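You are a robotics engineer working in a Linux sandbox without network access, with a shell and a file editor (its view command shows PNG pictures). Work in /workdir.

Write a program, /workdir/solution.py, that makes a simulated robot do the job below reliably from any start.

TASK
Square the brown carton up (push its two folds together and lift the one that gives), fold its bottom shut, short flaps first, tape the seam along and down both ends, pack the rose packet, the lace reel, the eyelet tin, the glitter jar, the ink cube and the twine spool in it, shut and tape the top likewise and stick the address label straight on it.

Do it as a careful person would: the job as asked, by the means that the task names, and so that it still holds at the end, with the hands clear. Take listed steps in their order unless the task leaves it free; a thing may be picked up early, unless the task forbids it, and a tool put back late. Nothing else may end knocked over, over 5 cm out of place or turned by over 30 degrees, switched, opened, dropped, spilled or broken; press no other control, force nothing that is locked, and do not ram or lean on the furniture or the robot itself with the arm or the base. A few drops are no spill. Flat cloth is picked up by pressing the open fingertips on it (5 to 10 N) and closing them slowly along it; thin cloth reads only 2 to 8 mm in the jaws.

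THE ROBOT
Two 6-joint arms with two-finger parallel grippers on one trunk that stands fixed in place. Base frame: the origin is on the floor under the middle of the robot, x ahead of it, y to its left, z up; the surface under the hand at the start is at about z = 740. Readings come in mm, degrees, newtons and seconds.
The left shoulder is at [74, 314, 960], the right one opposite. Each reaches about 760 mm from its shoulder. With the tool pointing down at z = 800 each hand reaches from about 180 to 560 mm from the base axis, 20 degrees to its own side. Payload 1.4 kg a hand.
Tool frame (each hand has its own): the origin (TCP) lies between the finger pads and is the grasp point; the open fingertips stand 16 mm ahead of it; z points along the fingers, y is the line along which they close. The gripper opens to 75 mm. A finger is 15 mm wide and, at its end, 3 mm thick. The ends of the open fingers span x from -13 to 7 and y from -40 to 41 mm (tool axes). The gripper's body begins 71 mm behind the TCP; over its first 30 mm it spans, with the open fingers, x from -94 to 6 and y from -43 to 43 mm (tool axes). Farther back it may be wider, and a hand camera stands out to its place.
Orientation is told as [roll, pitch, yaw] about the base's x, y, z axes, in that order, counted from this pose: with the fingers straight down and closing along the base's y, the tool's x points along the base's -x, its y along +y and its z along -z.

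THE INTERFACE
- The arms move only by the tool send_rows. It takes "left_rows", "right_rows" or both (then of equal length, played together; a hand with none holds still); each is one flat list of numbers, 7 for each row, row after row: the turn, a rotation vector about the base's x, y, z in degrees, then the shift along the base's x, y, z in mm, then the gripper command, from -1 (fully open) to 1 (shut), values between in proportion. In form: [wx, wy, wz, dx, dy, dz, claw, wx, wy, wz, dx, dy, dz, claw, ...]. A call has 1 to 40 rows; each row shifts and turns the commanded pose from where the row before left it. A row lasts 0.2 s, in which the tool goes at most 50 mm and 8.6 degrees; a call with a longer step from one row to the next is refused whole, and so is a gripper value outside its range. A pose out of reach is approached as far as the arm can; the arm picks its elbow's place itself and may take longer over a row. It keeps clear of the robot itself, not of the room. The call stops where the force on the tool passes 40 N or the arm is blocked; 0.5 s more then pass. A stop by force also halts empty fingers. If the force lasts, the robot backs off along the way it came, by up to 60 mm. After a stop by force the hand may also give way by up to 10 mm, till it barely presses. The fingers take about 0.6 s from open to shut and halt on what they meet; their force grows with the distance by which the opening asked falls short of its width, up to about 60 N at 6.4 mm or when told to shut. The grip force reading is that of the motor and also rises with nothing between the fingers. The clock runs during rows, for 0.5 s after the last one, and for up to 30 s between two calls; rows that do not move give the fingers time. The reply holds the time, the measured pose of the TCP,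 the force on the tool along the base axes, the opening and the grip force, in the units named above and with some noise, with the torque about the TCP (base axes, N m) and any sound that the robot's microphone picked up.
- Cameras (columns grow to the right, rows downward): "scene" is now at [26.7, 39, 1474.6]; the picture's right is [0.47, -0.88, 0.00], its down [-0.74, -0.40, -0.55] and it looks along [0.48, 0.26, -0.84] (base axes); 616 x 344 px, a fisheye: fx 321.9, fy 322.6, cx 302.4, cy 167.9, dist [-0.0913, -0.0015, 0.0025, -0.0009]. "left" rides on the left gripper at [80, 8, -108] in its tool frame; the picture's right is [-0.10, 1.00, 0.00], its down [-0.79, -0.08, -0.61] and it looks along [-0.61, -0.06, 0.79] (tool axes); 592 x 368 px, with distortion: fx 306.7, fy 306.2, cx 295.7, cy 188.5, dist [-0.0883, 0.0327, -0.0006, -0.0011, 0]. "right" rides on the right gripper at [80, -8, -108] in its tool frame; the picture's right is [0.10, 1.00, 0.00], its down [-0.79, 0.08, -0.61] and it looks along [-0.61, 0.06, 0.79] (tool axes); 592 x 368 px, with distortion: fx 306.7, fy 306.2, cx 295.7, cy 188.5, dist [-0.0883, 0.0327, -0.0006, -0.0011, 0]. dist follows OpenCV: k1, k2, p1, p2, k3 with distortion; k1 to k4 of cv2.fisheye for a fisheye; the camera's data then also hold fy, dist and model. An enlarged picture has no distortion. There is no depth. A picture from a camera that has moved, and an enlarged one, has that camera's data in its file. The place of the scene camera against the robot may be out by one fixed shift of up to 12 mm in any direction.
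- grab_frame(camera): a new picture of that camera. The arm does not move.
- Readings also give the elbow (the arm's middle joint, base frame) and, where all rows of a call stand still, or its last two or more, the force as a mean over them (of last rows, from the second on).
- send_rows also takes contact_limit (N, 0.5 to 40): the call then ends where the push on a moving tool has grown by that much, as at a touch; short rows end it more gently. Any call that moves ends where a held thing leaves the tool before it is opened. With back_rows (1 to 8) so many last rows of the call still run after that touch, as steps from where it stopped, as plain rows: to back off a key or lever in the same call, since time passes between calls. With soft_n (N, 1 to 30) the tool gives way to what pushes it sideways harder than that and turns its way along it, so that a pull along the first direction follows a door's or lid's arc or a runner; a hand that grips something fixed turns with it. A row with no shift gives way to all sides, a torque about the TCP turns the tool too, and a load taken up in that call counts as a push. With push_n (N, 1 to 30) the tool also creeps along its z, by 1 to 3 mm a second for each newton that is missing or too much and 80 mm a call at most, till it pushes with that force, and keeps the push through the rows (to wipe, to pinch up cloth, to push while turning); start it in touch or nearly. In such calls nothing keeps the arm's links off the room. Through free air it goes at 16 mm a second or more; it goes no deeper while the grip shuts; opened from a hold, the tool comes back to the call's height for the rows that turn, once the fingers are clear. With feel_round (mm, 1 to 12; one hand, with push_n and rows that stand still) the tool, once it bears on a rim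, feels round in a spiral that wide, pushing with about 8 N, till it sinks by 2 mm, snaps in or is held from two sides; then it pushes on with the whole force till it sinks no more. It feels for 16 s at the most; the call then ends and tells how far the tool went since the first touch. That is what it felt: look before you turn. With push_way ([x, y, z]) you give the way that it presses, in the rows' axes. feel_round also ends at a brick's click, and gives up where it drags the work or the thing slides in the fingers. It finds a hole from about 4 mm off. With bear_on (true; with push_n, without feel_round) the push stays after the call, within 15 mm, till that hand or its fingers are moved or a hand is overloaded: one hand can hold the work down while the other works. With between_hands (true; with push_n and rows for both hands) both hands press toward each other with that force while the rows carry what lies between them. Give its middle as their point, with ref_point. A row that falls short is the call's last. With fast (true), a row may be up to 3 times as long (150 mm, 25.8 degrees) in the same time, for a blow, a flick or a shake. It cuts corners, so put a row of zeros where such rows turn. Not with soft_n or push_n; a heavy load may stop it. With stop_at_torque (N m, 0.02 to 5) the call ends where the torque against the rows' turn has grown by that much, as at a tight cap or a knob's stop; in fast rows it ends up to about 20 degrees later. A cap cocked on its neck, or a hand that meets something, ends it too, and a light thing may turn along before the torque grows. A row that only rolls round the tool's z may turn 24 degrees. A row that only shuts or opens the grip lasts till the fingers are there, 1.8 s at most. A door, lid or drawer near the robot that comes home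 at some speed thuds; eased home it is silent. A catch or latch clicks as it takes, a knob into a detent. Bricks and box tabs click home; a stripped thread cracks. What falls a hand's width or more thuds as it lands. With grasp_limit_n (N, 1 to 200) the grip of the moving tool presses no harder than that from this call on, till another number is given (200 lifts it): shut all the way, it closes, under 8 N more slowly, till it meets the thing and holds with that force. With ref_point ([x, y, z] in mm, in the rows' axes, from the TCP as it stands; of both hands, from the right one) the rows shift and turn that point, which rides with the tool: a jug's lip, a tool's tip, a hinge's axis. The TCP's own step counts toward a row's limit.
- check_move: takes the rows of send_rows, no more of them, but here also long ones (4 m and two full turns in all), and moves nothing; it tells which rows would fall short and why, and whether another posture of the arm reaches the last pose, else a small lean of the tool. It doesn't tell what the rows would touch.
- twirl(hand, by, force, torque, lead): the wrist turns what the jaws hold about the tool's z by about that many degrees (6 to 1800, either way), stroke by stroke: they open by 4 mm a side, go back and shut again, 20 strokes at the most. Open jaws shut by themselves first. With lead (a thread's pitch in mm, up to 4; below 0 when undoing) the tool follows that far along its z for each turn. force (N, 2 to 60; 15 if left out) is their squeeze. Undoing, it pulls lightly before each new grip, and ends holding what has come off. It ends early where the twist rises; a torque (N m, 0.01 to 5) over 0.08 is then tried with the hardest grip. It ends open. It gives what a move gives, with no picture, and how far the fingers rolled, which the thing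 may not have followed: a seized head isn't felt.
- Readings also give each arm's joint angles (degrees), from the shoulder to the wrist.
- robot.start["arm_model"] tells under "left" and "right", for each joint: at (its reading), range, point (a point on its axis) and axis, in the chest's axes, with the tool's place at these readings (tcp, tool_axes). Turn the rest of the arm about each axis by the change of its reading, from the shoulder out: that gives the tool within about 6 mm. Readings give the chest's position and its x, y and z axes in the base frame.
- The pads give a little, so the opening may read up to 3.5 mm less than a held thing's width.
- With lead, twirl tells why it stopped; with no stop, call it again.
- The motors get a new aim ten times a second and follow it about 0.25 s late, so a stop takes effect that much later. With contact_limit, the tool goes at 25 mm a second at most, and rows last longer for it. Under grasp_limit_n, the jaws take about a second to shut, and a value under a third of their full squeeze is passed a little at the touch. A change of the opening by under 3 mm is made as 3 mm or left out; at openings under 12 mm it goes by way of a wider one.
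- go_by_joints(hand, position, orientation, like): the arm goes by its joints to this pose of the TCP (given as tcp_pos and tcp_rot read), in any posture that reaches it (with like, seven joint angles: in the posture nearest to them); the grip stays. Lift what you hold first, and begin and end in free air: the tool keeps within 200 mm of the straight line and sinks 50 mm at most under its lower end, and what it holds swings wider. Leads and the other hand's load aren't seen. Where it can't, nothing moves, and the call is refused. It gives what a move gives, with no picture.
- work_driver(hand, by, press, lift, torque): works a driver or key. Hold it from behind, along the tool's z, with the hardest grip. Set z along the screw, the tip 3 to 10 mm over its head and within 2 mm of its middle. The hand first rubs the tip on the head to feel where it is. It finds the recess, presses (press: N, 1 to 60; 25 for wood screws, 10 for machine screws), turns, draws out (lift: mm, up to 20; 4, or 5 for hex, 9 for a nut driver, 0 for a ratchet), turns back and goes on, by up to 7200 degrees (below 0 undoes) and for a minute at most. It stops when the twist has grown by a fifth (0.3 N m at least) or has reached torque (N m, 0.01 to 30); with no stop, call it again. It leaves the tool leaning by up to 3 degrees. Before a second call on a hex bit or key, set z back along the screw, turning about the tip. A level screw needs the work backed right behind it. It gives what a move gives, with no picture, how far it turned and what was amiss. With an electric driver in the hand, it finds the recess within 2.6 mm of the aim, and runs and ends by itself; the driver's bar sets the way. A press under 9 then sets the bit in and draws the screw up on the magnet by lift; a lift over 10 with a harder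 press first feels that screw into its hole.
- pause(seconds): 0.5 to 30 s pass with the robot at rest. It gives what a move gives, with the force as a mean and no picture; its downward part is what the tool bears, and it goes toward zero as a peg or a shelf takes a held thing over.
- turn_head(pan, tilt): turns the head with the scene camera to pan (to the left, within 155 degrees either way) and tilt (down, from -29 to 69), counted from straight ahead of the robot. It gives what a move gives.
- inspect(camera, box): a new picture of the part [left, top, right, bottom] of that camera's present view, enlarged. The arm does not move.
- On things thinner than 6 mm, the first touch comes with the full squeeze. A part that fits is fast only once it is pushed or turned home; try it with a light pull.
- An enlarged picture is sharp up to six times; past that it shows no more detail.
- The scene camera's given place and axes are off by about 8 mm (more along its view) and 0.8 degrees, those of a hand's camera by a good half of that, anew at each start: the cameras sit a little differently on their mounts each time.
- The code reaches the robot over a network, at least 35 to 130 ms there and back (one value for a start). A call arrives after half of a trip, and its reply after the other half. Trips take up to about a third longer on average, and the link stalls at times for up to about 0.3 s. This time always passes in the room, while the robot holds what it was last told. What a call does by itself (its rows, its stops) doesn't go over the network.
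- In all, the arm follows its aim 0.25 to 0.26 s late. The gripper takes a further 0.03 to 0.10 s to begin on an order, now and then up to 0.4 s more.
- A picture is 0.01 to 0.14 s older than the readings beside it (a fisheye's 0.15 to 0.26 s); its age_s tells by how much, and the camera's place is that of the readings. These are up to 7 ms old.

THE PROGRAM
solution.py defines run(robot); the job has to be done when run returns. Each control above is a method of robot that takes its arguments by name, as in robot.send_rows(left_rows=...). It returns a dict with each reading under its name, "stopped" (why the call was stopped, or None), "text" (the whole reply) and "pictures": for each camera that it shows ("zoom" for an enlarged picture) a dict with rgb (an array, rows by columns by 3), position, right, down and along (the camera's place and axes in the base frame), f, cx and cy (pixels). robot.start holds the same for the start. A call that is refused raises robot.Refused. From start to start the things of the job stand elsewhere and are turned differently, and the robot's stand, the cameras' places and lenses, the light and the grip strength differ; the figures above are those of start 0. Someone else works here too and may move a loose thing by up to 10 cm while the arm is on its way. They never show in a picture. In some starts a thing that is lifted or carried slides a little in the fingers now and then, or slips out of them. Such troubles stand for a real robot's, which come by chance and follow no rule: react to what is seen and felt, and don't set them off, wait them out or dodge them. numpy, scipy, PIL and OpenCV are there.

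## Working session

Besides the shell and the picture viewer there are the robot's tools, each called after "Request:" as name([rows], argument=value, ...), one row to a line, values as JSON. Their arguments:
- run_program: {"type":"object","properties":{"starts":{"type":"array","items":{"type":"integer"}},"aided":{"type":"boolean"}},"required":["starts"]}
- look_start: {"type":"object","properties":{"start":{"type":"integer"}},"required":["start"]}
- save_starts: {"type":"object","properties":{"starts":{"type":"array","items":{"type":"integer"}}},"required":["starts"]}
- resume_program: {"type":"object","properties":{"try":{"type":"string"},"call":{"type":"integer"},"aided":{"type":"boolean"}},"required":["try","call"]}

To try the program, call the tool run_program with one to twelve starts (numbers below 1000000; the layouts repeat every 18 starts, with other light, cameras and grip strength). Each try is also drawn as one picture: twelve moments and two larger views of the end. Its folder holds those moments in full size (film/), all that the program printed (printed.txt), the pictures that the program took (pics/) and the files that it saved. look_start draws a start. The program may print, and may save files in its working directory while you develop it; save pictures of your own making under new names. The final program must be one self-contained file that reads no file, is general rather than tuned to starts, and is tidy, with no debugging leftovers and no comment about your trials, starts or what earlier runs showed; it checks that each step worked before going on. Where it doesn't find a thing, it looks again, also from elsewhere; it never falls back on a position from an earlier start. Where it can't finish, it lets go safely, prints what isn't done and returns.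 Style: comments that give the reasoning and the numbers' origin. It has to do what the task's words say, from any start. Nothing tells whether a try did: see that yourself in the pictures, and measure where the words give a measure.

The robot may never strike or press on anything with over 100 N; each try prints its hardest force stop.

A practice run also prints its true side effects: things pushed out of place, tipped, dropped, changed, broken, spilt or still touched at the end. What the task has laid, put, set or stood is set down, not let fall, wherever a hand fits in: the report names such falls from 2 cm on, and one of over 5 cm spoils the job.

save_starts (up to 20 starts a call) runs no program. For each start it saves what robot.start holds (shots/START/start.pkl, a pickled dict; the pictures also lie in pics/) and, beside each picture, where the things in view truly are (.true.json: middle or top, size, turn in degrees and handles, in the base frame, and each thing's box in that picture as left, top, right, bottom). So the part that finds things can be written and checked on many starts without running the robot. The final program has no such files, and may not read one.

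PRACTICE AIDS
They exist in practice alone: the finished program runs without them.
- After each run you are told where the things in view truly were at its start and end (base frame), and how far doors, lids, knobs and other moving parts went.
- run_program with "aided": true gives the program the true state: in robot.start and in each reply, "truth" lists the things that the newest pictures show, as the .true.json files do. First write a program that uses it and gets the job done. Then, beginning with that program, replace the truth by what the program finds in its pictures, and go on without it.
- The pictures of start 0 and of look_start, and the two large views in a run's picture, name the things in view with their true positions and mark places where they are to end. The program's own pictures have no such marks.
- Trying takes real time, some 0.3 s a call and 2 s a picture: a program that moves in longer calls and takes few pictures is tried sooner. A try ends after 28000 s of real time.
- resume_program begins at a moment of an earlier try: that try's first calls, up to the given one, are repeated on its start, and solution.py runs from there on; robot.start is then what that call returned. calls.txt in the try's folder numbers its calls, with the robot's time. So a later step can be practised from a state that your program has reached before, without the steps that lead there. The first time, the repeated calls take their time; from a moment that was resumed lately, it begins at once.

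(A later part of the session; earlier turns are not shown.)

Request:
run_program(starts=[18,58,20,21,24,25,27,28,30,31,33,34], aided=true)

```text
start 18: the program ran to its end; ended at 1570 s after 792 calls; force stops 0; side effects: none; picture: runs/096_start18/film.png
truly, at the start (base frame, mm): brown carton middle [405.0, 35.0, 742.0], turned -90.0 degrees; rose packet middle [387.0, 220.0, 757.0], turned 75.0 degrees; brown carton inside top [360.0, 35.0, 828.0], turned -90.0 degrees; lace reel middle [267.0, 219.0, 753.0], turned 16.0 degrees; eyelet tin middle [332.0, 386.0, 753.0], turned 11.0 degrees; glitter jar middle [620.0, 325.0, 759.0], turned 45.0 degrees; ink cube middle [603.0, 218.0, 752.0], turned 109.0 degrees; twine spool middle [607.0, 117.0, 759.0], turned -140.0 degrees; address label middle [640.0, -180.0, 815.0], turned -90.0 degrees; brown carton front bottom flap middle [311.0, 35.0, 742.0], turned to 0.0 degrees (shut 90.0, open 0.0); brown carton back bottom flap middle [311.0, -135.0, 752.0], turned to 0.0 degrees (shut 90.0, open 0.0); brown carton left bottom flap middle [315.0, 70.0, 749.0], turned to 0.0 degrees (shut 90.0, open 0.0); brown carton back wall middle [405.0, -135.0, 752.0], turned to 178.0 degrees (shut 90.0, open 0.0); brown carton left wall middle [405.0, 70.0, 749.0], turned to 2.0 degrees (shut 90.0, open 0.0); brown carton front top flap middle [499.0, 35.0, 742.0], turned to 0.0 degrees (shut 90.0, open 0.0); brown carton back top flap middle [499.0, -135.0, 752.0], turned to 0.0 degrees (shut 90.0, open 0.0)
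truly, at the end (base frame, mm): brown carton middle [401.0, -57.0, 792.0], turned 179.0 degrees; rose packet middle [402.0, -27.0, 764.0], turned -1.0 degrees; brown carton inside top [403.0, 30.0, 748.0], turned 179.0 degrees; lace reel middle [395.0, 0.0, 795.0], turned 65.0 degrees; eyelet tin middle [398.0, 68.0, 795.0], turned -13.0 degrees; glitter jar middle [388.0, 37.0, 763.0], turned 114.0 degrees; ink cube middle [436.0, 40.0, 759.0], turned 88.0 degrees; twine spool middle [401.0, 92.0, 762.0], turned -120.0 degrees; address label middle [402.0, -12.0, 845.0], turned -91.0 degrees; second stapler arm middle [417.0, 485.0, 781.0], turned to -0.0 degrees (shut 0.0, open 9.0); parcel tape roll middle [435.0, -590.0, 764.0], turned -90.0 degrees; red tape gun middle [417.0, -417.0, 769.0], turned 9.0 degrees; stapler middle [415.0, 485.0, 756.0], turned -5.0 degrees
truly, parts that move: brown carton front bottom flap turns from 90 (shut) to 0 (open) degrees: 0 at the start, -0.1 to 90.4 on the way, 90 at the end; brown carton back bottom flap turns from 90 (shut) to 0 (open) degrees: 0 at the start, -12.2 to 90.5 on the way, 90 at the end; brown carton left bottom flap turns from 90 (shut) to 0 (open) degrees: 0 at the start, -0.2 to 158.1 on the way, 89.7 at the end; brown carton back wall turns from 90 (shut) to 0 (open) degrees: 178 at the start, 45 to 178 on the way, 92.3 at the end; brown carton left wall turns from 90 (shut) to 0 (open) degrees: 2 at the start, 2 to 129.3 on the way, 87.7 at the end; brown carton front top flap turns from 90 (shut) to 0 (open) degrees: 0 at the start, 0 to 90.4 on the way, 90.3 at the end; brown carton back top flap turns from 90 (shut) to 0 (open) degrees: 0 at the start, -0.6 to 90.5 on the way, 90.4 at the end; second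 stapler arm turns from 0 (shut) to 9 (open) degrees: -0 at the start, -0 to -0 on the way, -0 at the end

start 58: the program ran to its end; ended at 1816 s after 900 calls; force stops 0; side effects: none; picture: runs/096_start58/film.png
truly, at the start (base frame, mm): brown carton middle [413.0, -99.0, 742.0], turned -98.0 degrees; rose packet middle [594.0, -120.0, 757.0], turned -95.0 degrees; brown carton inside top [369.0, -94.0, 828.0], turned -98.0 degrees; lace reel middle [300.0, 111.0, 753.0], turned -5.0 degrees; eyelet tin middle [248.0, 195.0, 753.0], turned 177.0 degrees; glitter jar middle [523.0, 183.0, 759.0], turned -97.0 degrees; ink cube middle [386.0, 158.0, 752.0], turned -32.0 degrees; twine spool middle [528.0, 278.0, 759.0], turned 117.0 degrees; address label middle [626.0, -309.0, 815.0], turned -55.0 degrees; brown carton back bottom flap middle [298.0, -255.0, 752.0], turned to 0.0 degrees (shut 90.0, open 0.0); brown carton back wall middle [391.0, -268.0, 752.0], turned to 178.0 degrees (shut 90.0, open 0.0); brown carton front bottom flap middle [320.0, -87.0, 742.0], turned to 0.0 degrees (shut 90.0, open 0.0); brown carton left bottom flap middle [329.0, -53.0, 749.0], turned to 0.0 degrees (shut 90.0, open 0.0); brown carton left wall middle [418.0, -65.0, 749.0], turned to 2.0 degrees (shut 90.0, open 0.0); brown carton back top flap middle [484.0, -280.0, 752.0], turned to 0.0 degrees (shut 90.0, open 0.0); brown carton front top flap middle [506.0, -112.0, 742.0], turned to 0.0 degrees (shut 90.0, open 0.0)
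truly, at the end (base frame, mm): brown carton middle [393.0, -71.0, 792.0], turned 176.0 degrees; rose packet middle [401.0, -37.0, 763.0], turned 178.0 degrees; brown carton inside top [400.0, 15.0, 748.0], turned 176.0 degrees; lace reel middle [394.0, -13.0, 794.0], turned -49.0 degrees; eyelet tin middle [398.0, 55.0, 795.0], turned -125.0 degrees; glitter jar middle [387.0, 26.0, 763.0], turned 2.0 degrees; ink cube middle [439.0, 27.0, 759.0], turned -95.0 degrees; twine spool middle [405.0, 77.0, 762.0], turned 110.0 degrees; address label middle [397.0, -25.0, 845.0], turned -92.0 degrees; second stapler arm middle [416.0, 385.0, 781.0], turned to -0.0 degrees (shut 0.0, open 9.0); stapler middle [415.0, 385.0, 756.0], turned -5.0 degrees; red tape gun middle [436.0, -525.0, 769.0], turned 1.0 degrees; parcel tape roll middle [435.0, -690.0, 764.0], turned -90.0 degrees
truly, parts that move: brown carton back bottom flap turns from 90 (shut) to 0 (open) degrees: 0 at the start, -12.8 to 90.5 on the way, 90 at the end; brown carton back wall turns from 90 (shut) to 0 (open) degrees: 178 at the start, 45 to 178 on the way, 92.3 at the end; brown carton front bottom flap turns from 90 (shut) to 0 (open) degrees: 0 at the start, -0.1 to 90.4 on the way, 90 at the end; brown carton left bottom flap turns from 90 (shut) to 0 (open) degrees: 0 at the start, 0 to 158.3 on the way, 89.7 at the end; brown carton left wall turns from 90 (shut) to 0 (open) degrees: 2 at the start, 2 to 135 on the way, 87.7 at the end; brown carton back top flap turns from 90 (shut) to 0 (open) degrees: 0 at the start, -0.8 to 90.4 on the way, 90.3 at the end; brown carton front top flap turns from 90 (shut) to 0 (open) degrees: 0 at the start, 0 to 90.4 on the way, 90.3 at the end; second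 stapler arm turns from 0 (shut) to 9 (open) degrees: -0 at the start, -0 to -0 on the way, -0 at the end

start 20: the program ran to its end; ended at 1561 s after 805 calls; force stops 0; side effects: none; picture: runs/096_start20/film.png
truly, at the start (base frame, mm): brown carton middle [441.0, -62.0, 742.0], turned -87.0 degrees; rose packet middle [486.0, 156.0, 757.0], turned -131.0 degrees; brown carton inside top [396.0, -64.0, 828.0], turned -87.0 degrees; lace reel middle [329.0, 250.0, 753.0], turned 83.0 degrees; eyelet tin middle [395.0, 327.0, 753.0], turned 15.0 degrees; glitter jar middle [681.0, 59.0, 759.0], turned -96.0 degrees; ink cube middle [653.0, 267.0, 752.0], turned -26.0 degrees; twine spool middle [568.0, 335.0, 759.0], turned -142.0 degrees; brown carton front bottom flap middle [347.0, -67.0, 742.0], turned to 0.0 degrees (shut 90.0, open 0.0); brown carton left bottom flap middle [349.0, -32.0, 749.0], turned to 0.0 degrees (shut 90.0, open 0.0); brown carton back bottom flap middle [357.0, -237.0, 752.0], turned to 0.0 degrees (shut 90.0, open 0.0); brown carton left wall middle [439.0, -27.0, 749.0], turned to 2.0 degrees (shut 90.0, open 0.0); brown carton back wall middle [450.0, -232.0, 752.0], turned to 178.0 degrees (shut 90.0, open 0.0); brown carton front top flap middle [534.0, -56.0, 742.0], turned to 0.0 degrees (shut 90.0, open 0.0); brown carton left top flap middle [528.0, -22.0, 749.0], turned to 0.0 degrees (shut 90.0, open 0.0); brown carton back top flap middle [544.0, -226.0, 752.0], turned to 0.0 degrees (shut 90.0, open 0.0)
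truly, at the end (base frame, mm): brown carton middle [413.0, -63.0, 792.0], turned 178.0 degrees; rose packet middle [414.0, -35.0, 764.0], turned 177.0 degrees; brown carton inside top [416.0, 24.0, 748.0], turned 178.0 degrees; lace reel middle [407.0, -6.0, 795.0], turned 92.0 degrees; eyelet tin middle [410.0, 63.0, 795.0], turned 8.0 degrees; glitter jar middle [403.0, 30.0, 763.0], turned -78.0 degrees; ink cube middle [452.0, 31.0, 759.0], turned 0.0 degrees; twine spool middle [418.0, 86.0, 762.0], turned -157.0 degrees; address label middle [414.0, -17.0, 845.0], turned -92.0 degrees; second stapler arm middle [466.0, 435.0, 781.0], turned to -0.0 degrees (shut 0.0, open 9.0); parcel tape roll middle [485.0, -640.0, 764.0], turned -90.0 degrees; stapler middle [465.0, 435.0, 756.0], turned -5.0 degrees
truly, parts that move: brown carton front bottom flap turns from 90 (shut) to 0 (open) degrees: 0 at the start, -0.1 to 90.4 on the way, 90 at the end; brown carton left bottom flap turns from 90 (shut) to 0 (open) degrees: 0 at the start, -0.1 to 158.4 on the way, 89.7 at the end; brown carton back bottom flap turns from 90 (shut) to 0 (open) degrees: 0 at the start, -13 to 90.4 on the way, 90 at the end; brown carton left wall turns from 90 (shut) to 0 (open) degrees: 2 at the start, 2 to 135 on the way, 87.7 at the end; brown carton back wall turns from 90 (shut) to 0 (open) degrees: 178 at the start, 45 to 178 on the way, 92.3 at the end; brown carton front top flap turns from 90 (shut) to 0 (open) degrees: 0 at the start, 0 to 90.4 on the way, 90.3 at the end; brown carton left top flap turns from 90 (shut) to 0 (open) degrees: 0 at the start, 0 to 157.5 on the way, 95.8 at the end; brown carton back top flap turns from 90 (shut) to 0 (open) degrees: 0 at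 the start, -0.5 to 90.5 on the way, 90.4 at the end

start 21: the program ran to its end; ended at 1346 s after 658 calls; force stops 0; side effects: none; picture: runs/096_start21/film.png
truly, at the start (base frame, mm): brown carton middle [482.0, -10.0, 742.0], turned -78.0 degrees; rose packet middle [644.0, 306.0, 757.0], turned -168.0 degrees; brown carton inside top [438.0, -19.0, 828.0], turned -78.0 degrees; lace reel middle [320.0, 154.0, 753.0], turned 75.0 degrees; eyelet tin middle [519.0, 340.0, 753.0], turned 3.0 degrees; glitter jar middle [536.0, 244.0, 759.0], turned 102.0 degrees; ink cube middle [324.0, 275.0, 752.0], turned -83.0 degrees; twine spool middle [406.0, 250.0, 759.0], turned -80.0 degrees; brown carton left bottom flap middle [386.0, 6.0, 749.0], turned to 0.0 degrees (shut 90.0, open 0.0); brown carton front bottom flap middle [390.0, -30.0, 742.0], turned to 0.0 degrees (shut 90.0, open 0.0); second stapler arm middle [466.0, 435.0, 781.0], turned to -0.0 degrees (shut 0.0, open 9.0); stapler middle [465.0, 435.0, 756.0], turned -5.0 degrees; brown carton back bottom flap middle [426.0, -196.0, 752.0], turned to 0.0 degrees (shut 90.0, open 0.0); brown carton left wall middle [474.0, 24.0, 749.0], turned to 2.0 degrees (shut 90.0, open 0.0); brown carton back wall middle [517.0, -176.0, 752.0], turned to 178.0 degrees (shut 90.0, open 0.0); brown carton left top flap middle [562.0, 43.0, 749.0], turned to 0.0 degrees (shut 90.0, open 0.0)
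truly, at the end (base frame, mm): brown carton middle [422.0, -75.0, 792.0], turned 178.0 degrees; rose packet middle [426.0, -48.0, 764.0], turned 178.0 degrees; brown carton inside top [425.0, 11.0, 748.0], turned 178.0 degrees; lace reel middle [419.0, -24.0, 795.0], turned 118.0 degrees; eyelet tin middle [421.0, 41.0, 795.0], turned -7.0 degrees; glitter jar middle [410.0, 13.0, 763.0], turned 151.0 degrees; ink cube middle [457.0, 22.0, 759.0], turned -2.0 degrees; twine spool middle [428.0, 71.0, 762.0], turned -69.0 degrees; address label middle [724.0, -234.0, 815.0], turned -86.0 degrees; second stapler arm middle [466.0, 435.0, 781.0], turned to -0.0 degrees (shut 0.0, open 9.0); red tape gun middle [348.0, -343.0, 769.0], turned 63.0 degrees; stapler middle [465.0, 435.0, 756.0], turned -5.0 degrees; parcel tape roll middle [485.0, -640.0, 764.0], turned -90.0 degrees
truly, parts that move: brown carton left bottom flap turns from 90 (shut) to 0 (open) degrees: 0 at the start, 0 to 158.5 on the way, 89.7 at the end; brown carton front bottom flap turns from 90 (shut) to 0 (open) degrees: 0 at the start, -0.1 to 90.4 on the way, 90 at the end; second stapler arm turns from 0 (shut) to 9 (open) degrees: -0 at the start, -0 to -0 on the way, -0 at the end; brown carton back bottom flap turns from 90 (shut) to 0 (open) degrees: 0 at the start, -12.6 to 90.4 on the way, 90 at the end; brown carton left wall turns from 90 (shut) to 0 (open) degrees: 2 at the start, 2 to 135 on the way, 87.7 at the end; brown carton back wall turns from 90 (shut) to 0 (open) degrees: 178 at the start, 45 to 178 on the way, 92.3 at the end; brown carton left top flap turns from 90 (shut) to 0 (open) degrees: 0 at the start, 0 to 160.7 on the way, 97.8 at the end; brown carton front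 top flap turns from 90 (shut) to 0 (open) degrees: 0 at the start, 0 to 90.5 on the way, 53.5 at the end

start 24: the program ran to its end; ended at 1841 s after 967 calls; force stops 0; side effects: none; picture: runs/096_start24/film.png
truly, at the start (base frame, mm): brown carton middle [355.0, -115.0, 742.0], turned -90.0 degrees; rose packet middle [360.0, 100.0, 757.0], turned -6.0 degrees; brown carton inside top [310.0, -115.0, 828.0], turned -90.0 degrees; lace reel middle [234.0, 88.0, 753.0], turned 13.0 degrees; eyelet tin middle [489.0, 259.0, 753.0], turned -52.0 degrees; glitter jar middle [280.0, 270.0, 759.0], turned -105.0 degrees; ink cube middle [384.0, 209.0, 752.0], turned 169.0 degrees; twine spool middle [565.0, 8.0, 759.0], turned 107.0 degrees; address label middle [590.0, -330.0, 815.0], turned -90.0 degrees; brown carton left bottom flap middle [265.0, -80.0, 749.0], turned to 0.0 degrees (shut 90.0, open 0.0); brown carton front bottom flap middle [261.0, -115.0, 742.0], turned to 0.0 degrees (shut 90.0, open 0.0); brown carton left wall middle [355.0, -80.0, 749.0], turned to 2.0 degrees (shut 90.0, open 0.0); second stapler arm middle [366.0, 335.0, 781.0], turned to -0.0 degrees (shut 0.0, open 9.0); brown carton left top flap middle [445.0, -80.0, 749.0], turned to 0.0 degrees (shut 90.0, open 0.0); brown carton back bottom flap middle [261.0, -285.0, 752.0], turned to 0.0 degrees (shut 90.0, open 0.0); brown carton front top flap middle [449.0, -115.0, 742.0], turned to 0.0 degrees (shut 90.0, open 0.0)
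truly, at the end (base frame, mm): brown carton middle [408.0, -59.0, 792.0], turned 177.0 degrees; rose packet middle [408.0, -31.0, 764.0], turned -3.0 degrees; brown carton inside top [413.0, 27.0, 748.0], turned 177.0 degrees; lace reel middle [402.0, -7.0, 795.0], turned 14.0 degrees; eyelet tin middle [409.0, 59.0, 795.0], turned -51.0 degrees; glitter jar middle [399.0, 31.0, 763.0], turned -71.0 degrees; ink cube middle [447.0, 34.0, 759.0], turned 176.0 degrees; twine spool middle [417.0, 89.0, 762.0], turned 129.0 degrees; address label middle [410.0, -17.0, 845.0], turned -93.0 degrees; red tape gun middle [370.0, -565.0, 769.0], turned 10.0 degrees; second stapler arm middle [366.0, 335.0, 781.0], turned to -0.0 degrees (shut 0.0, open 9.0); parcel tape roll middle [385.0, -740.0, 764.0], turned -90.0 degrees; stapler middle [365.0, 335.0, 756.0], turned -5.0 degrees
truly, parts that move: brown carton left bottom flap turns from 90 (shut) to 0 (open) degrees: 0 at the start, 0 to 157.2 on the way, 89.7 at the end; brown carton front bottom flap turns from 90 (shut) to 0 (open) degrees: 0 at the start, -0.1 to 90.4 on the way, 90 at the end; brown carton left wall turns from 90 (shut) to 0 (open) degrees: 2 at the start, 2 to 128.4 on the way, 87.7 at the end; second stapler arm turns from 0 (shut) to 9 (open) degrees: -0 at the start, -0 to -0 on the way, -0 at the end; brown carton left top flap turns from 90 (shut) to 0 (open) degrees: 0 at the start, 0 to 159.3 on the way, 96.8 at the end; brown carton back bottom flap turns from 90 (shut) to 0 (open) degrees: 0 at the start, -12.7 to 90.5 on the way, 90 at the end; brown carton front top flap turns from 90 (shut) to 0 (open) degrees: 0 at the start, -0.4 to 90.4 on the way, 90.3 at the end; brown carton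 back wall turns from 90 (shut) to 0 (open) degrees: 178 at the start, 45 to 178 on the way, 92.3 at the end

start 25: the program ran to its end; ended at 1756 s after 861 calls; force stops 0; side effects: none; picture: runs/096_start25/film.png
truly, at the start (base frame, mm): brown carton middle [348.0, 33.0, 742.0], turned -103.0 degrees; rose packet middle [570.0, 246.0, 757.0], turned -58.0 degrees; brown carton inside top [304.0, 43.0, 828.0], turned -103.0 degrees; lace reel middle [231.0, 281.0, 753.0], turned 134.0 degrees; eyelet tin middle [448.0, 249.0, 753.0], turned -124.0 degrees; glitter jar middle [577.0, 42.0, 759.0], turned -78.0 degrees; ink cube middle [542.0, -88.0, 752.0], turned -95.0 degrees; twine spool middle [353.0, 227.0, 759.0], turned 98.0 degrees; address label middle [575.0, -297.0, 815.0], turned -73.0 degrees; second stapler arm middle [366.0, 385.0, 781.0], turned to -0.0 degrees (shut 0.0, open 9.0); brown carton left bottom flap middle [268.0, 87.0, 749.0], turned to 0.0 degrees (shut 90.0, open 0.0); brown carton left wall middle [356.0, 67.0, 749.0], turned to 2.0 degrees (shut 90.0, open 0.0); brown carton back bottom flap middle [218.0, -111.0, 752.0], turned to 0.0 degrees (shut 90.0, open 0.0); stapler middle [365.0, 385.0, 756.0], turned -5.0 degrees; brown carton back wall middle [309.0, -133.0, 752.0], turned to 178.0 degrees (shut 90.0, open 0.0); brown carton front bottom flap middle [256.0, 54.0, 742.0], turned to 0.0 degrees (shut 90.0, open 0.0)
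truly, at the end (base frame, mm): brown carton middle [388.0, -66.0, 792.0], turned 178.0 degrees; rose packet middle [388.0, -38.0, 764.0], turned -2.0 degrees; brown carton inside top [391.0, 21.0, 748.0], turned 178.0 degrees; lace reel middle [381.0, -12.0, 795.0], turned 123.0 degrees; eyelet tin middle [385.0, 54.0, 795.0], turned -104.0 degrees; glitter jar middle [377.0, 24.0, 763.0], turned -100.0 degrees; ink cube middle [427.0, 27.0, 759.0], turned -2.0 degrees; twine spool middle [391.0, 81.0, 762.0], turned 130.0 degrees; address label middle [391.0, -20.0, 845.0], turned -91.0 degrees; second stapler arm middle [366.0, 385.0, 781.0], turned to -0.0 degrees (shut 0.0, open 9.0); red tape gun middle [344.0, -432.0, 769.0], turned 4.0 degrees; parcel tape roll middle [385.0, -690.0, 764.0], turned -90.0 degrees; stapler middle [365.0, 385.0, 756.0], turned -5.0 degrees
truly, parts that move: second stapler arm turns from 0 (shut) to 9 (open) degrees: -0 at the start, -0 to -0 on the way, -0 at the end; brown carton left bottom flap turns from 90 (shut) to 0 (open) degrees: 0 at the start, -0.1 to 157.4 on the way, 89.7 at the end; brown carton left wall turns from 90 (shut) to 0 (open) degrees: 2 at the start, 2 to 135 on the way, 87.7 at the end; brown carton back bottom flap turns from 90 (shut) to 0 (open) degrees: 0 at the start, -13 to 90.4 on the way, 90 at the end; brown carton back wall turns from 90 (shut) to 0 (open) degrees: 178 at the start, 45 to 178 on the way, 92.3 at the end; brown carton front bottom flap turns from 90 (shut) to 0 (open) degrees: 0 at the start, -0.1 to 90.4 on the way, 90 at the end; brown carton back top flap turns from 90 (shut) to 0 (open) degrees: 0 at the start, -0.5 to 90.5 on the way, 90.4 at the end; brown carton front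 top flap turns from 90 (shut) to 0 (open) degrees: 0 at the start, 0 to 90.4 on the way, 90.3 at the end

start 27: the program ran to its end; ended at 855 s after 407 calls; force stops 0; side effects: none; picture: runs/096_start27/film.png
truly, at the start (base frame, mm): brown carton middle [393.0, -145.0, 742.0], turned -90.0 degrees; rose packet middle [450.0, 200.0, 757.0], turned -73.0 degrees; brown carton inside top [349.0, -145.0, 828.0], turned -90.0 degrees; lace reel middle [480.0, 57.0, 753.0], turned -19.0 degrees; eyelet tin middle [279.0, 167.0, 753.0], turned 169.0 degrees; glitter jar middle [306.0, 280.0, 759.0], turned 136.0 degrees; ink cube middle [634.0, -133.0, 752.0], turned 179.0 degrees; twine spool middle [589.0, -19.0, 759.0], turned -25.0 degrees; address label middle [603.0, -312.0, 815.0], turned -77.0 degrees; brown carton left bottom flap middle [303.0, -110.0, 749.0], turned to 0.0 degrees (shut 90.0, open 0.0); brown carton front bottom flap middle [300.0, -145.0, 742.0], turned to 0.0 degrees (shut 90.0, open 0.0); brown carton left wall middle [393.0, -110.0, 749.0], turned to 2.0 degrees (shut 90.0, open 0.0); brown carton back bottom flap middle [300.0, -315.0, 752.0], turned to 0.0 degrees (shut 90.0, open 0.0); brown carton back wall middle [393.0, -315.0, 752.0], turned to 178.0 degrees (shut 90.0, open 0.0); brown carton left top flap middle [483.0, -110.0, 749.0], turned to 0.0 degrees (shut 90.0, open 0.0); brown carton front top flap middle [487.0, -145.0, 742.0], turned to 0.0 degrees (shut 90.0, open 0.0)
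truly, at the end (base frame, mm): brown carton middle [375.0, -133.0, 876.0], turned -1.0 degrees; rose packet middle [449.0, 267.0, 757.0], turned 178.0 degrees; brown carton inside top [377.0, -47.0, 921.0], turned -1.0 degrees; lace reel middle [281.0, 358.0, 753.0], turned 54.0 degrees; eyelet tin middle [279.0, 167.0, 753.0], turned 169.0 degrees; glitter jar middle [306.0, 280.0, 759.0], turned 136.0 degrees; ink cube middle [354.0, 219.0, 752.0], turned -95.0 degrees; twine spool middle [232.0, 235.0, 759.0], turned 78.0 degrees; address label middle [612.0, -310.0, 832.0], turned -77.0 degrees; second stapler arm middle [416.0, 385.0, 781.0], turned to -0.0 degrees (shut 0.0, open 9.0); parcel tape roll middle [435.0, -690.0, 764.0], turned -90.0 degrees; stapler middle [415.0, 385.0, 756.0], turned -5.0 degrees
truly, parts that move: brown carton left bottom flap turns from 90 (shut) to 0 (open) degrees: 0 at the start, -0.1 to 158.2 on the way, 96.2 at the end; brown carton front bottom flap turns from 90 (shut) to 0 (open) degrees: 0 at the start, -0.1 to 90.4 on the way, 90.3 at the end; brown carton left wall turns from 90 (shut) to 0 (open) degrees: 2 at the start, 2 to 135 on the way, 87.8 at the end; brown carton back bottom flap turns from 90 (shut) to 0 (open) degrees: 0 at the start, -12.8 to 90.4 on the way, 90.4 at the end; brown carton back wall turns from 90 (shut) to 0 (open) degrees: 178 at the start, 45 to 178 on the way, 92.2 at the end; brown carton left top flap turns from 90 (shut) to 0 (open) degrees: 0 at the start, 0 to 1.9 on the way, 1.2 at the end; brown carton front top flap turns from 90 (shut) to 0 (open) degrees: 0 at the start, 0 to 2.2 on the way, 1.1 at the end; second stapler arm turns from 0 (shut) to 9 (open) degrees: -0 at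 the start, -0 to -0 on the way, -0 at the end

start 28: the program ran to its end; ended at 908 s after 441 calls; force stops 0; side effects: none; picture: runs/096_start28/film.png
truly, at the start (base frame, mm): brown carton middle [432.0, -135.0, 742.0], turned -111.0 degrees; rose packet middle [452.0, 77.0, 757.0], turned -31.0 degrees; brown carton inside top [391.0, -119.0, 828.0], turned -111.0 degrees; lace reel middle [282.0, 84.0, 753.0], turned 2.0 degrees; eyelet tin middle [553.0, 292.0, 753.0], turned 52.0 degrees; glitter jar middle [267.0, 237.0, 759.0], turned -160.0 degrees; ink cube middle [574.0, 18.0, 752.0], turned 120.0 degrees; twine spool middle [547.0, 154.0, 759.0], turned -22.0 degrees; address label middle [695.0, -306.0, 815.0], turned -117.0 degrees; second stapler arm middle [416.0, 335.0, 781.0], turned to -0.0 degrees (shut 0.0, open 9.0); brown carton front bottom flap middle [345.0, -102.0, 742.0], turned to 0.0 degrees (shut 90.0, open 0.0); brown carton left bottom flap middle [361.0, -70.0, 749.0], turned to 0.0 degrees (shut 90.0, open 0.0); brown carton back bottom flap middle [284.0, -260.0, 752.0], turned to 0.0 degrees (shut 90.0, open 0.0); brown carton left wall middle [445.0, -103.0, 749.0], turned to 2.0 degrees (shut 90.0, open 0.0); brown carton back wall middle [371.0, -294.0, 752.0], turned to 178.0 degrees (shut 90.0, open 0.0); stapler middle [415.0, 335.0, 756.0], turned -5.0 degrees
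truly, at the end (base frame, mm): brown carton middle [411.0, -108.0, 876.0], turned 4.0 degrees; rose packet middle [378.0, 259.0, 757.0], turned -7.0 degrees; brown carton inside top [404.0, -21.0, 921.0], turned 4.0 degrees; lace reel middle [312.0, 175.0, 753.0], turned 19.0 degrees; eyelet tin middle [553.0, 292.0, 753.0], turned 52.0 degrees; glitter jar middle [267.0, 237.0, 759.0], turned -160.0 degrees; ink cube middle [285.0, 333.0, 752.0], turned 129.0 degrees; twine spool middle [473.0, 256.0, 759.0], turned -12.0 degrees; address label middle [695.0, -306.0, 815.0], turned -117.0 degrees; parcel tape roll middle [435.0, -740.0, 764.0], turned -90.0 degrees; red tape gun middle [444.0, -360.0, 769.0], turned 40.0 degrees; second stapler arm middle [416.0, 335.0, 781.0], turned to -0.0 degrees (shut 0.0, open 9.0)
truly, parts that move: second stapler arm turns from 0 (shut) to 9 (open) degrees: -0 at the start, -0 to -0 on the way, -0 at the end; brown carton front bottom flap turns from 90 (shut) to 0 (open) degrees: 0 at the start, -0.1 to 90.4 on the way, 90.4 at the end; brown carton left bottom flap turns from 90 (shut) to 0 (open) degrees: 0 at the start, -0.1 to 160.1 on the way, 97.5 at the end; brown carton back bottom flap turns from 90 (shut) to 0 (open) degrees: 0 at the start, -13.2 to 90.5 on the way, 90.4 at the end; brown carton left wall turns from 90 (shut) to 0 (open) degrees: 2 at the start, 2 to 128.1 on the way, 87.8 at the end; brown carton back wall turns from 90 (shut) to 0 (open) degrees: 178 at the start, 45 to 178 on the way, 92.2 at the end; brown carton front top flap turns from 90 (shut) to 0 (open) degrees: 0 at the start, -0.4 to 1.1 on the way, 0.8 at the end; brown carton left top flap turns from 90 (shut) to 0 (open) degrees: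 0 at the start, 0 to 2 on the way, 1.2 at the end

start 30: the program ran to its end; ended at 1617 s after 830 calls; force stops 0; side effects: none; picture: runs/096_start30/film.png
truly, at the start (base frame, mm): brown carton middle [477.0, -98.0, 742.0], turned -77.0 degrees; rose packet middle [469.0, 298.0, 757.0], turned -152.0 degrees; brown carton inside top [434.0, -109.0, 828.0], turned -77.0 degrees; lace reel middle [269.0, 55.0, 753.0], turned -116.0 degrees; eyelet tin middle [377.0, 127.0, 753.0], turned 112.0 degrees; glitter jar middle [623.0, 184.0, 759.0], turned 4.0 degrees; ink cube middle [506.0, 111.0, 752.0], turned -114.0 degrees; twine spool middle [322.0, 236.0, 759.0], turned -40.0 degrees; address label middle [739.0, -254.0, 815.0], turned -90.0 degrees; brown carton left bottom flap middle [382.0, -85.0, 749.0], turned to 0.0 degrees (shut 90.0, open 0.0); brown carton front bottom flap middle [386.0, -120.0, 742.0], turned to 0.0 degrees (shut 90.0, open 0.0); brown carton left wall middle [469.0, -64.0, 749.0], turned to 2.0 degrees (shut 90.0, open 0.0); second stapler arm middle [416.0, 385.0, 781.0], turned to -0.0 degrees (shut 0.0, open 9.0); brown carton back bottom flap middle [425.0, -285.0, 752.0], turned to 0.0 degrees (shut 90.0, open 0.0); stapler middle [415.0, 385.0, 756.0], turned -5.0 degrees; brown carton back wall middle [516.0, -264.0, 752.0], turned to 178.0 degrees (shut 90.0, open 0.0)
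truly, at the end (base frame, mm): brown carton middle [407.0, -73.0, 792.0], turned 177.0 degrees; rose packet middle [405.0, -45.0, 764.0], turned 177.0 degrees; brown carton inside top [411.0, 14.0, 748.0], turned 177.0 degrees; lace reel middle [399.0, -17.0, 795.0], turned -68.0 degrees; eyelet tin middle [405.0, 47.0, 795.0], turned 152.0 degrees; glitter jar middle [395.0, 19.0, 763.0], turned 13.0 degrees; ink cube middle [443.0, 23.0, 759.0], turned 88.0 degrees; twine spool middle [414.0, 74.0, 762.0], turned -31.0 degrees; address label middle [409.0, -28.0, 845.0], turned -93.0 degrees; second stapler arm middle [416.0, 385.0, 781.0], turned to -0.0 degrees (shut 0.0, open 9.0); parcel tape roll middle [435.0, -690.0, 764.0], turned -90.0 degrees; stapler middle [415.0, 385.0, 756.0], turned -5.0 degrees
truly, parts that move: brown carton left bottom flap turns from 90 (shut) to 0 (open) degrees: 0 at the start, -0.2 to 157.8 on the way, 89.7 at the end; brown carton front bottom flap turns from 90 (shut) to 0 (open) degrees: 0 at the start, -0.1 to 90.4 on the way, 90 at the end; brown carton left wall turns from 90 (shut) to 0 (open) degrees: 2 at the start, 2 to 135 on the way, 87.7 at the end; second stapler arm turns from 0 (shut) to 9 (open) degrees: -0 at the start, -0 to -0 on the way, -0 at the end; brown carton back bottom flap turns from 90 (shut) to 0 (open) degrees: 0 at the start, -12.5 to 90.5 on the way, 90 at the end; brown carton back wall turns from 90 (shut) to 0 (open) degrees: 178 at the start, 45 to 178 on the way, 92.3 at the end; brown carton left top flap turns from 90 (shut) to 0 (open) degrees: 0 at the start, 0 to 159 on the way, 96.8 at the end; brown carton front top flap turns from 90 (shut) to 0 (open) degrees: 0 at the start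, -0.2 to 90.5 on the way, 90.3 at the end

start 31: the program ran to its end; ended at 1574 s after 803 calls; force stops 0; side effects: none; picture: runs/096_start31/film.png
truly, at the start (base frame, mm): brown carton middle [344.0, -85.0, 742.0], turned -64.0 degrees; rose packet middle [613.0, 82.0, 757.0], turned 166.0 degrees; brown carton inside top [303.0, -104.0, 828.0], turned -64.0 degrees; lace reel middle [480.0, 117.0, 753.0], turned -92.0 degrees; eyelet tin middle [324.0, 312.0, 753.0], turned 0.0 degrees; glitter jar middle [335.0, 172.0, 759.0], turned -100.0 degrees; ink cube middle [404.0, 299.0, 752.0], turned 85.0 degrees; twine spool middle [460.0, 211.0, 759.0], turned -22.0 degrees; address label middle [653.0, -276.0, 815.0], turned -93.0 degrees; brown carton left wall middle [328.0, -53.0, 749.0], turned to 2.0 degrees (shut 90.0, open 0.0); brown carton left bottom flap middle [247.0, -92.0, 749.0], turned to 0.0 degrees (shut 90.0, open 0.0); brown carton front bottom flap middle [259.0, -126.0, 742.0], turned to 0.0 degrees (shut 90.0, open 0.0); brown carton left top flap middle [409.0, -14.0, 749.0], turned to 0.0 degrees (shut 90.0, open 0.0); brown carton front top flap middle [428.0, -44.0, 742.0], turned to 0.0 degrees (shut 90.0, open 0.0); brown carton back wall middle [417.0, -238.0, 752.0], turned to 178.0 degrees (shut 90.0, open 0.0); brown carton back bottom flap middle [333.0, -279.0, 752.0], turned to 0.0 degrees (shut 90.0, open 0.0)
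truly, at the end (base frame, mm): brown carton middle [399.0, -52.0, 792.0], turned 180.0 degrees; rose packet middle [401.0, -24.0, 764.0], turned 180.0 degrees; brown carton inside top [399.0, 35.0, 748.0], turned 180.0 degrees; lace reel middle [391.0, 0.0, 795.0], turned 22.0 degrees; eyelet tin middle [392.0, 64.0, 795.0], turned 10.0 degrees; glitter jar middle [386.0, 37.0, 763.0], turned -136.0 degrees; ink cube middle [435.0, 45.0, 759.0], turned 90.0 degrees; twine spool middle [397.0, 96.0, 762.0], turned 43.0 degrees; address label middle [400.0, -9.0, 845.0], turned -89.0 degrees; parcel tape roll middle [435.0, -690.0, 764.0], turned -90.0 degrees; second stapler arm middle [416.0, 385.0, 781.0], turned to -0.0 degrees (shut 0.0, open 9.0); red tape gun middle [464.0, -501.0, 769.0], turned 5.0 degrees
truly, parts that move: brown carton left wall turns from 90 (shut) to 0 (open) degrees: 2 at the start, 2 to 135 on the way, 87.7 at the end; brown carton left bottom flap turns from 90 (shut) to 0 (open) degrees: 0 at the start, -0.1 to 156.2 on the way, 89.7 at the end; brown carton front bottom flap turns from 90 (shut) to 0 (open) degrees: 0 at the start, -0.1 to 90.4 on the way, 90 at the end; brown carton left top flap turns from 90 (shut) to 0 (open) degrees: 0 at the start, 0 to 158 on the way, 96.1 at the end; brown carton front top flap turns from 90 (shut) to 0 (open) degrees: 0 at the start, -0.4 to 90.4 on the way, 90.3 at the end; brown carton back wall turns from 90 (shut) to 0 (open) degrees: 178 at the start, 45 to 178 on the way, 92.3 at the end; brown carton back bottom flap turns from 90 (shut) to 0 (open) degrees: 0 at the start, -13.5 to 90.4 on the way, 90 at the end; second stapler arm turns from 0 (shut) to 9 (open) degrees: -0 at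 the start, -0 to -0 on the way, -0 at the end

start 33: the program ran to its end; ended at 1591 s after 815 calls; force stops 0; side effects: none; picture: runs/096_start33/film.png
truly, at the start (base frame, mm): brown carton middle [455.0, -65.0, 742.0], turned -90.0 degrees; rose packet middle [633.0, 302.0, 757.0], turned 84.0 degrees; brown carton inside top [410.0, -65.0, 828.0], turned -90.0 degrees; lace reel middle [309.0, 333.0, 753.0], turned 30.0 degrees; eyelet tin middle [344.0, 213.0, 753.0], turned -8.0 degrees; glitter jar middle [481.0, 277.0, 759.0], turned -14.0 degrees; ink cube middle [659.0, 15.0, 752.0], turned 34.0 degrees; twine spool middle [413.0, 309.0, 759.0], turned 90.0 degrees; brown carton front bottom flap middle [361.0, -65.0, 742.0], turned to 0.0 degrees (shut 90.0, open 0.0); brown carton left bottom flap middle [365.0, -30.0, 749.0], turned to 0.0 degrees (shut 90.0, open 0.0); brown carton back bottom flap middle [361.0, -235.0, 752.0], turned to 0.0 degrees (shut 90.0, open 0.0); brown carton left wall middle [455.0, -30.0, 749.0], turned to 2.0 degrees (shut 90.0, open 0.0); second stapler arm middle [466.0, 385.0, 781.0], turned to -0.0 degrees (shut 0.0, open 9.0); brown carton back wall middle [455.0, -235.0, 752.0], turned to 178.0 degrees (shut 90.0, open 0.0); stapler middle [465.0, 385.0, 756.0], turned -5.0 degrees; brown carton left top flap middle [545.0, -30.0, 749.0], turned to 0.0 degrees (shut 90.0, open 0.0)
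truly, at the end (base frame, mm): brown carton middle [408.0, -64.0, 792.0], turned 177.0 degrees; rose packet middle [409.0, -36.0, 764.0], turned -3.0 degrees; brown carton inside top [413.0, 23.0, 748.0], turned 177.0 degrees; lace reel middle [404.0, -9.0, 795.0], turned 20.0 degrees; eyelet tin middle [406.0, 55.0, 795.0], turned 5.0 degrees; glitter jar middle [402.0, 26.0, 763.0], turned -14.0 degrees; ink cube middle [451.0, 30.0, 759.0], turned 87.0 degrees; twine spool middle [415.0, 85.0, 762.0], turned 94.0 degrees; address label middle [412.0, -22.0, 845.0], turned -93.0 degrees; second stapler arm middle [466.0, 385.0, 781.0], turned to -0.0 degrees (shut 0.0, open 9.0); red tape gun middle [467.0, -515.0, 769.0], turned 9.0 degrees
truly, parts that move: brown carton front bottom flap turns from 90 (shut) to 0 (open) degrees: 0 at the start, -0.1 to 90.4 on the way, 90 at the end; brown carton left bottom flap turns from 90 (shut) to 0 (open) degrees: 0 at the start, 0 to 158.5 on the way, 89.7 at the end; brown carton back bottom flap turns from 90 (shut) to 0 (open) degrees: 0 at the start, -12.7 to 90.4 on the way, 90 at the end; brown carton left wall turns from 90 (shut) to 0 (open) degrees: 2 at the start, 2 to 135 on the way, 87.8 at the end; second stapler arm turns from 0 (shut) to 9 (open) degrees: -0 at the start, -0 to -0 on the way, -0 at the end; brown carton back wall turns from 90 (shut) to 0 (open) degrees: 178 at the start, 45 to 178 on the way, 92.2 at the end; brown carton left top flap turns from 90 (shut) to 0 (open) degrees: 0 at the start, 0 to 154.8 on the way, 94 at the end; brown carton front top flap turns from 90 (shut) to 0 (open) degrees: 0 at the start, 0 to 90.4 on the way, 90.3 at the end

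start 34: the program ran to its end; ended at 1594 s after 801 calls; force stops 0; side effects: none; picture: runs/096_start34/film.png
truly, at the start (base frame, mm): brown carton middle [455.0, -15.0, 742.0], turned -90.0 degrees; rose packet middle [323.0, 338.0, 757.0], turned 29.0 degrees; brown carton inside top [410.0, -15.0, 828.0], turned -90.0 degrees; lace reel middle [474.0, 312.0, 753.0], turned -40.0 degrees; eyelet tin middle [573.0, 200.0, 753.0], turned 61.0 degrees; glitter jar middle [646.0, 329.0, 759.0], turned 164.0 degrees; ink cube middle [642.0, 25.0, 752.0], turned 23.0 degrees; twine spool middle [317.0, 253.0, 759.0], turned 69.0 degrees; address label middle [690.0, -230.0, 815.0], turned -90.0 degrees; brown carton front bottom flap middle [361.0, -15.0, 742.0], turned to 0.0 degrees (shut 90.0, open 0.0); brown carton back bottom flap middle [361.0, -185.0, 752.0], turned to 0.0 degrees (shut 90.0, open 0.0); brown carton left bottom flap middle [365.0, 20.0, 749.0], turned to 0.0 degrees (shut 90.0, open 0.0); brown carton back wall middle [455.0, -185.0, 752.0], turned to 178.0 degrees (shut 90.0, open 0.0); brown carton left wall middle [455.0, 20.0, 749.0], turned to 2.0 degrees (shut 90.0, open 0.0); brown carton front top flap middle [549.0, -15.0, 742.0], turned to 0.0 degrees (shut 90.0, open 0.0); brown carton left top flap middle [545.0, 20.0, 749.0], turned to 0.0 degrees (shut 90.0, open 0.0)
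truly, at the end (base frame, mm): brown carton middle [401.0, -57.0, 792.0], turned 180.0 degrees; rose packet middle [402.0, -29.0, 764.0], turned -1.0 degrees; brown carton inside top [402.0, 30.0, 748.0], turned 180.0 degrees; lace reel middle [394.0, -3.0, 795.0], turned -46.0 degrees; eyelet tin middle [393.0, 63.0, 795.0], turned 72.0 degrees; glitter jar middle [388.0, 36.0, 763.0], turned -111.0 degrees; ink cube middle [439.0, 38.0, 759.0], turned 89.0 degrees; twine spool middle [403.0, 91.0, 762.0], turned 78.0 degrees; address label middle [403.0, -13.0, 845.0], turned -90.0 degrees; parcel tape roll middle [485.0, -640.0, 764.0], turned -90.0 degrees; second stapler arm middle [466.0, 435.0, 781.0], turned to -0.0 degrees (shut 0.0, open 9.0); red tape gun middle [468.0, -465.0, 769.0], turned 10.0 degrees
truly, parts that move: brown carton front bottom flap turns from 90 (shut) to 0 (open) degrees: 0 at the start, -0.1 to 90.4 on the way, 90 at the end; brown carton back bottom flap turns from 90 (shut) to 0 (open) degrees: 0 at the start, -12.5 to 90.5 on the way, 90 at the end; brown carton left bottom flap turns from 90 (shut) to 0 (open) degrees: 0 at the start, -0.1 to 156.3 on the way, 89.7 at the end; brown carton back wall turns from 90 (shut) to 0 (open) degrees: 178 at the start, 45 to 178 on the way, 92.3 at the end; brown carton left wall turns from 90 (shut) to 0 (open) degrees: 2 at the start, 2 to 135 on the way, 87.7 at the end; brown carton front top flap turns from 90 (shut) to 0 (open) degrees: 0 at the start, -0.2 to 90.4 on the way, 90.3 at the end; brown carton left top flap turns from 90 (shut) to 0 (open) degrees: 0 at the start, 0 to 159 on the way, 96.8 at the end; second stapler arm turns from 0 (shut) to 9 (open) degrees: -0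 at the start, -0 to -0 on the way, -0 at the end
```

```bash
cd /workdir
dev2/sm 096
```

```text
## 096_start18 == show call 792 t1570 real 2224 rips 18 rips 38 
## 096_start20 == show call 805 t1561 real 2199 rips 18 rips 36 
## 096_start21 == fail call 658 t1346 real 1831 rips 18 
PRINT At 1270 s: the long flaps do not go down.
 line 2247, in tape_shut  line 2092, in hold_shut
PRINT At 1325 s: the long flaps do not go down.
 line 2247, in tape_shut  line 2092, in hold_shut
## 096_start24 == show call 967 t1841 real 2853 rips 18 rips 36 rips 56 
PRINT At 1508 s: the tape did not take hold all the way.
 line 2255, in tape_shut
## 096_start25 == show call 861 t1755 real 2452 rips 18 rips 38 
## 096_start27 == fail call 407 t855 real 1165 
   ! stopped 387 stopped in row 30 (right hand): the held thing left the tool; the commanded pose is now the measured
PRINT At 806 s: the right arm was stopped on its way.
 line 2251, in tape_shut  line 2203, in lay_gun  line 580, in travel
PRINT At 825 s: the tape gun is not to be seen.
 line 2236, in tape_shut  line 2213, in lay_gun_ready  line 1447, in look_for
## 096_start28 == fail call 441 t908 real 1244 
   ! stopped 403 stopped in row 34 (right hand): the held thing left the tool; the commanded pose is now the measured
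PRINT At 812 s: the right arm was stopped on its way.
 line 2251, in tape_shut  line 2203, in lay_gun  line 580, in travel
PRINT At 891 s: the right hand cannot reach [ 431. -361.  889.].
 line 2248, in tape_shut  line 2184, in take_gun  line 566, in travel
## 096_start30 == show call 830 t1617 real 2339 rips 18 rips 37 
## 096_start31 == show call 803 t1574 real 2295 rips 18 rips 37 
## 096_start33 == show call 815 t1591 real 2294 rips 18 rips 37 
## 096_start34 == show call 801 t1593 real 2303 rips 18 rips 37 
## 096_start58 == show call 900 t1816 real 2505 rips 18 rips 39 
```

```bash
cd /workdir; ls; ls dev2; wc -l src/*; ls -d */ | head -50
```

```text
__pycache__
dev
dev2
pics
runs
shots
solution.py
src
start0
10_flat_before_ledge.py.txt
10_flat_ledge.py.txt
S
c1.py
c2.py
c3.py
c4.py
c5.py
c6.py
c7.py
c8.py
d1.py
d2.py
e.py
ed.py
k1.py
lay.py
lg
lib.py
mk.py
mk.sh
off.py
p1.py
p2.py
s1.py
s2.py
sim.py
sm
spy.py
stage.py
sv.py
t1.py
t2.py
t3.py
v.py
w1.py
w2.py
w3.py
w4.py
   131 src/01_head.py
   207 src/02_arm.py
   251 src/03_rig.py
    84 src/04_view.py
    83 src/05_carton.py
   268 src/06_eyes.py
   242 src/07_things.py
   101 src/08_setup.py
   262 src/09_handling.py
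   296 src/10_flat.py
   178 src/11_fold.py
   252 src/12_tape.py
   209 src/13_pack.py
    78 src/14_label.py
    42 src/15_job.py
  2684 total
__pycache__/
dev/
dev2/
pics/
runs/
shots/
src/
start0/
```

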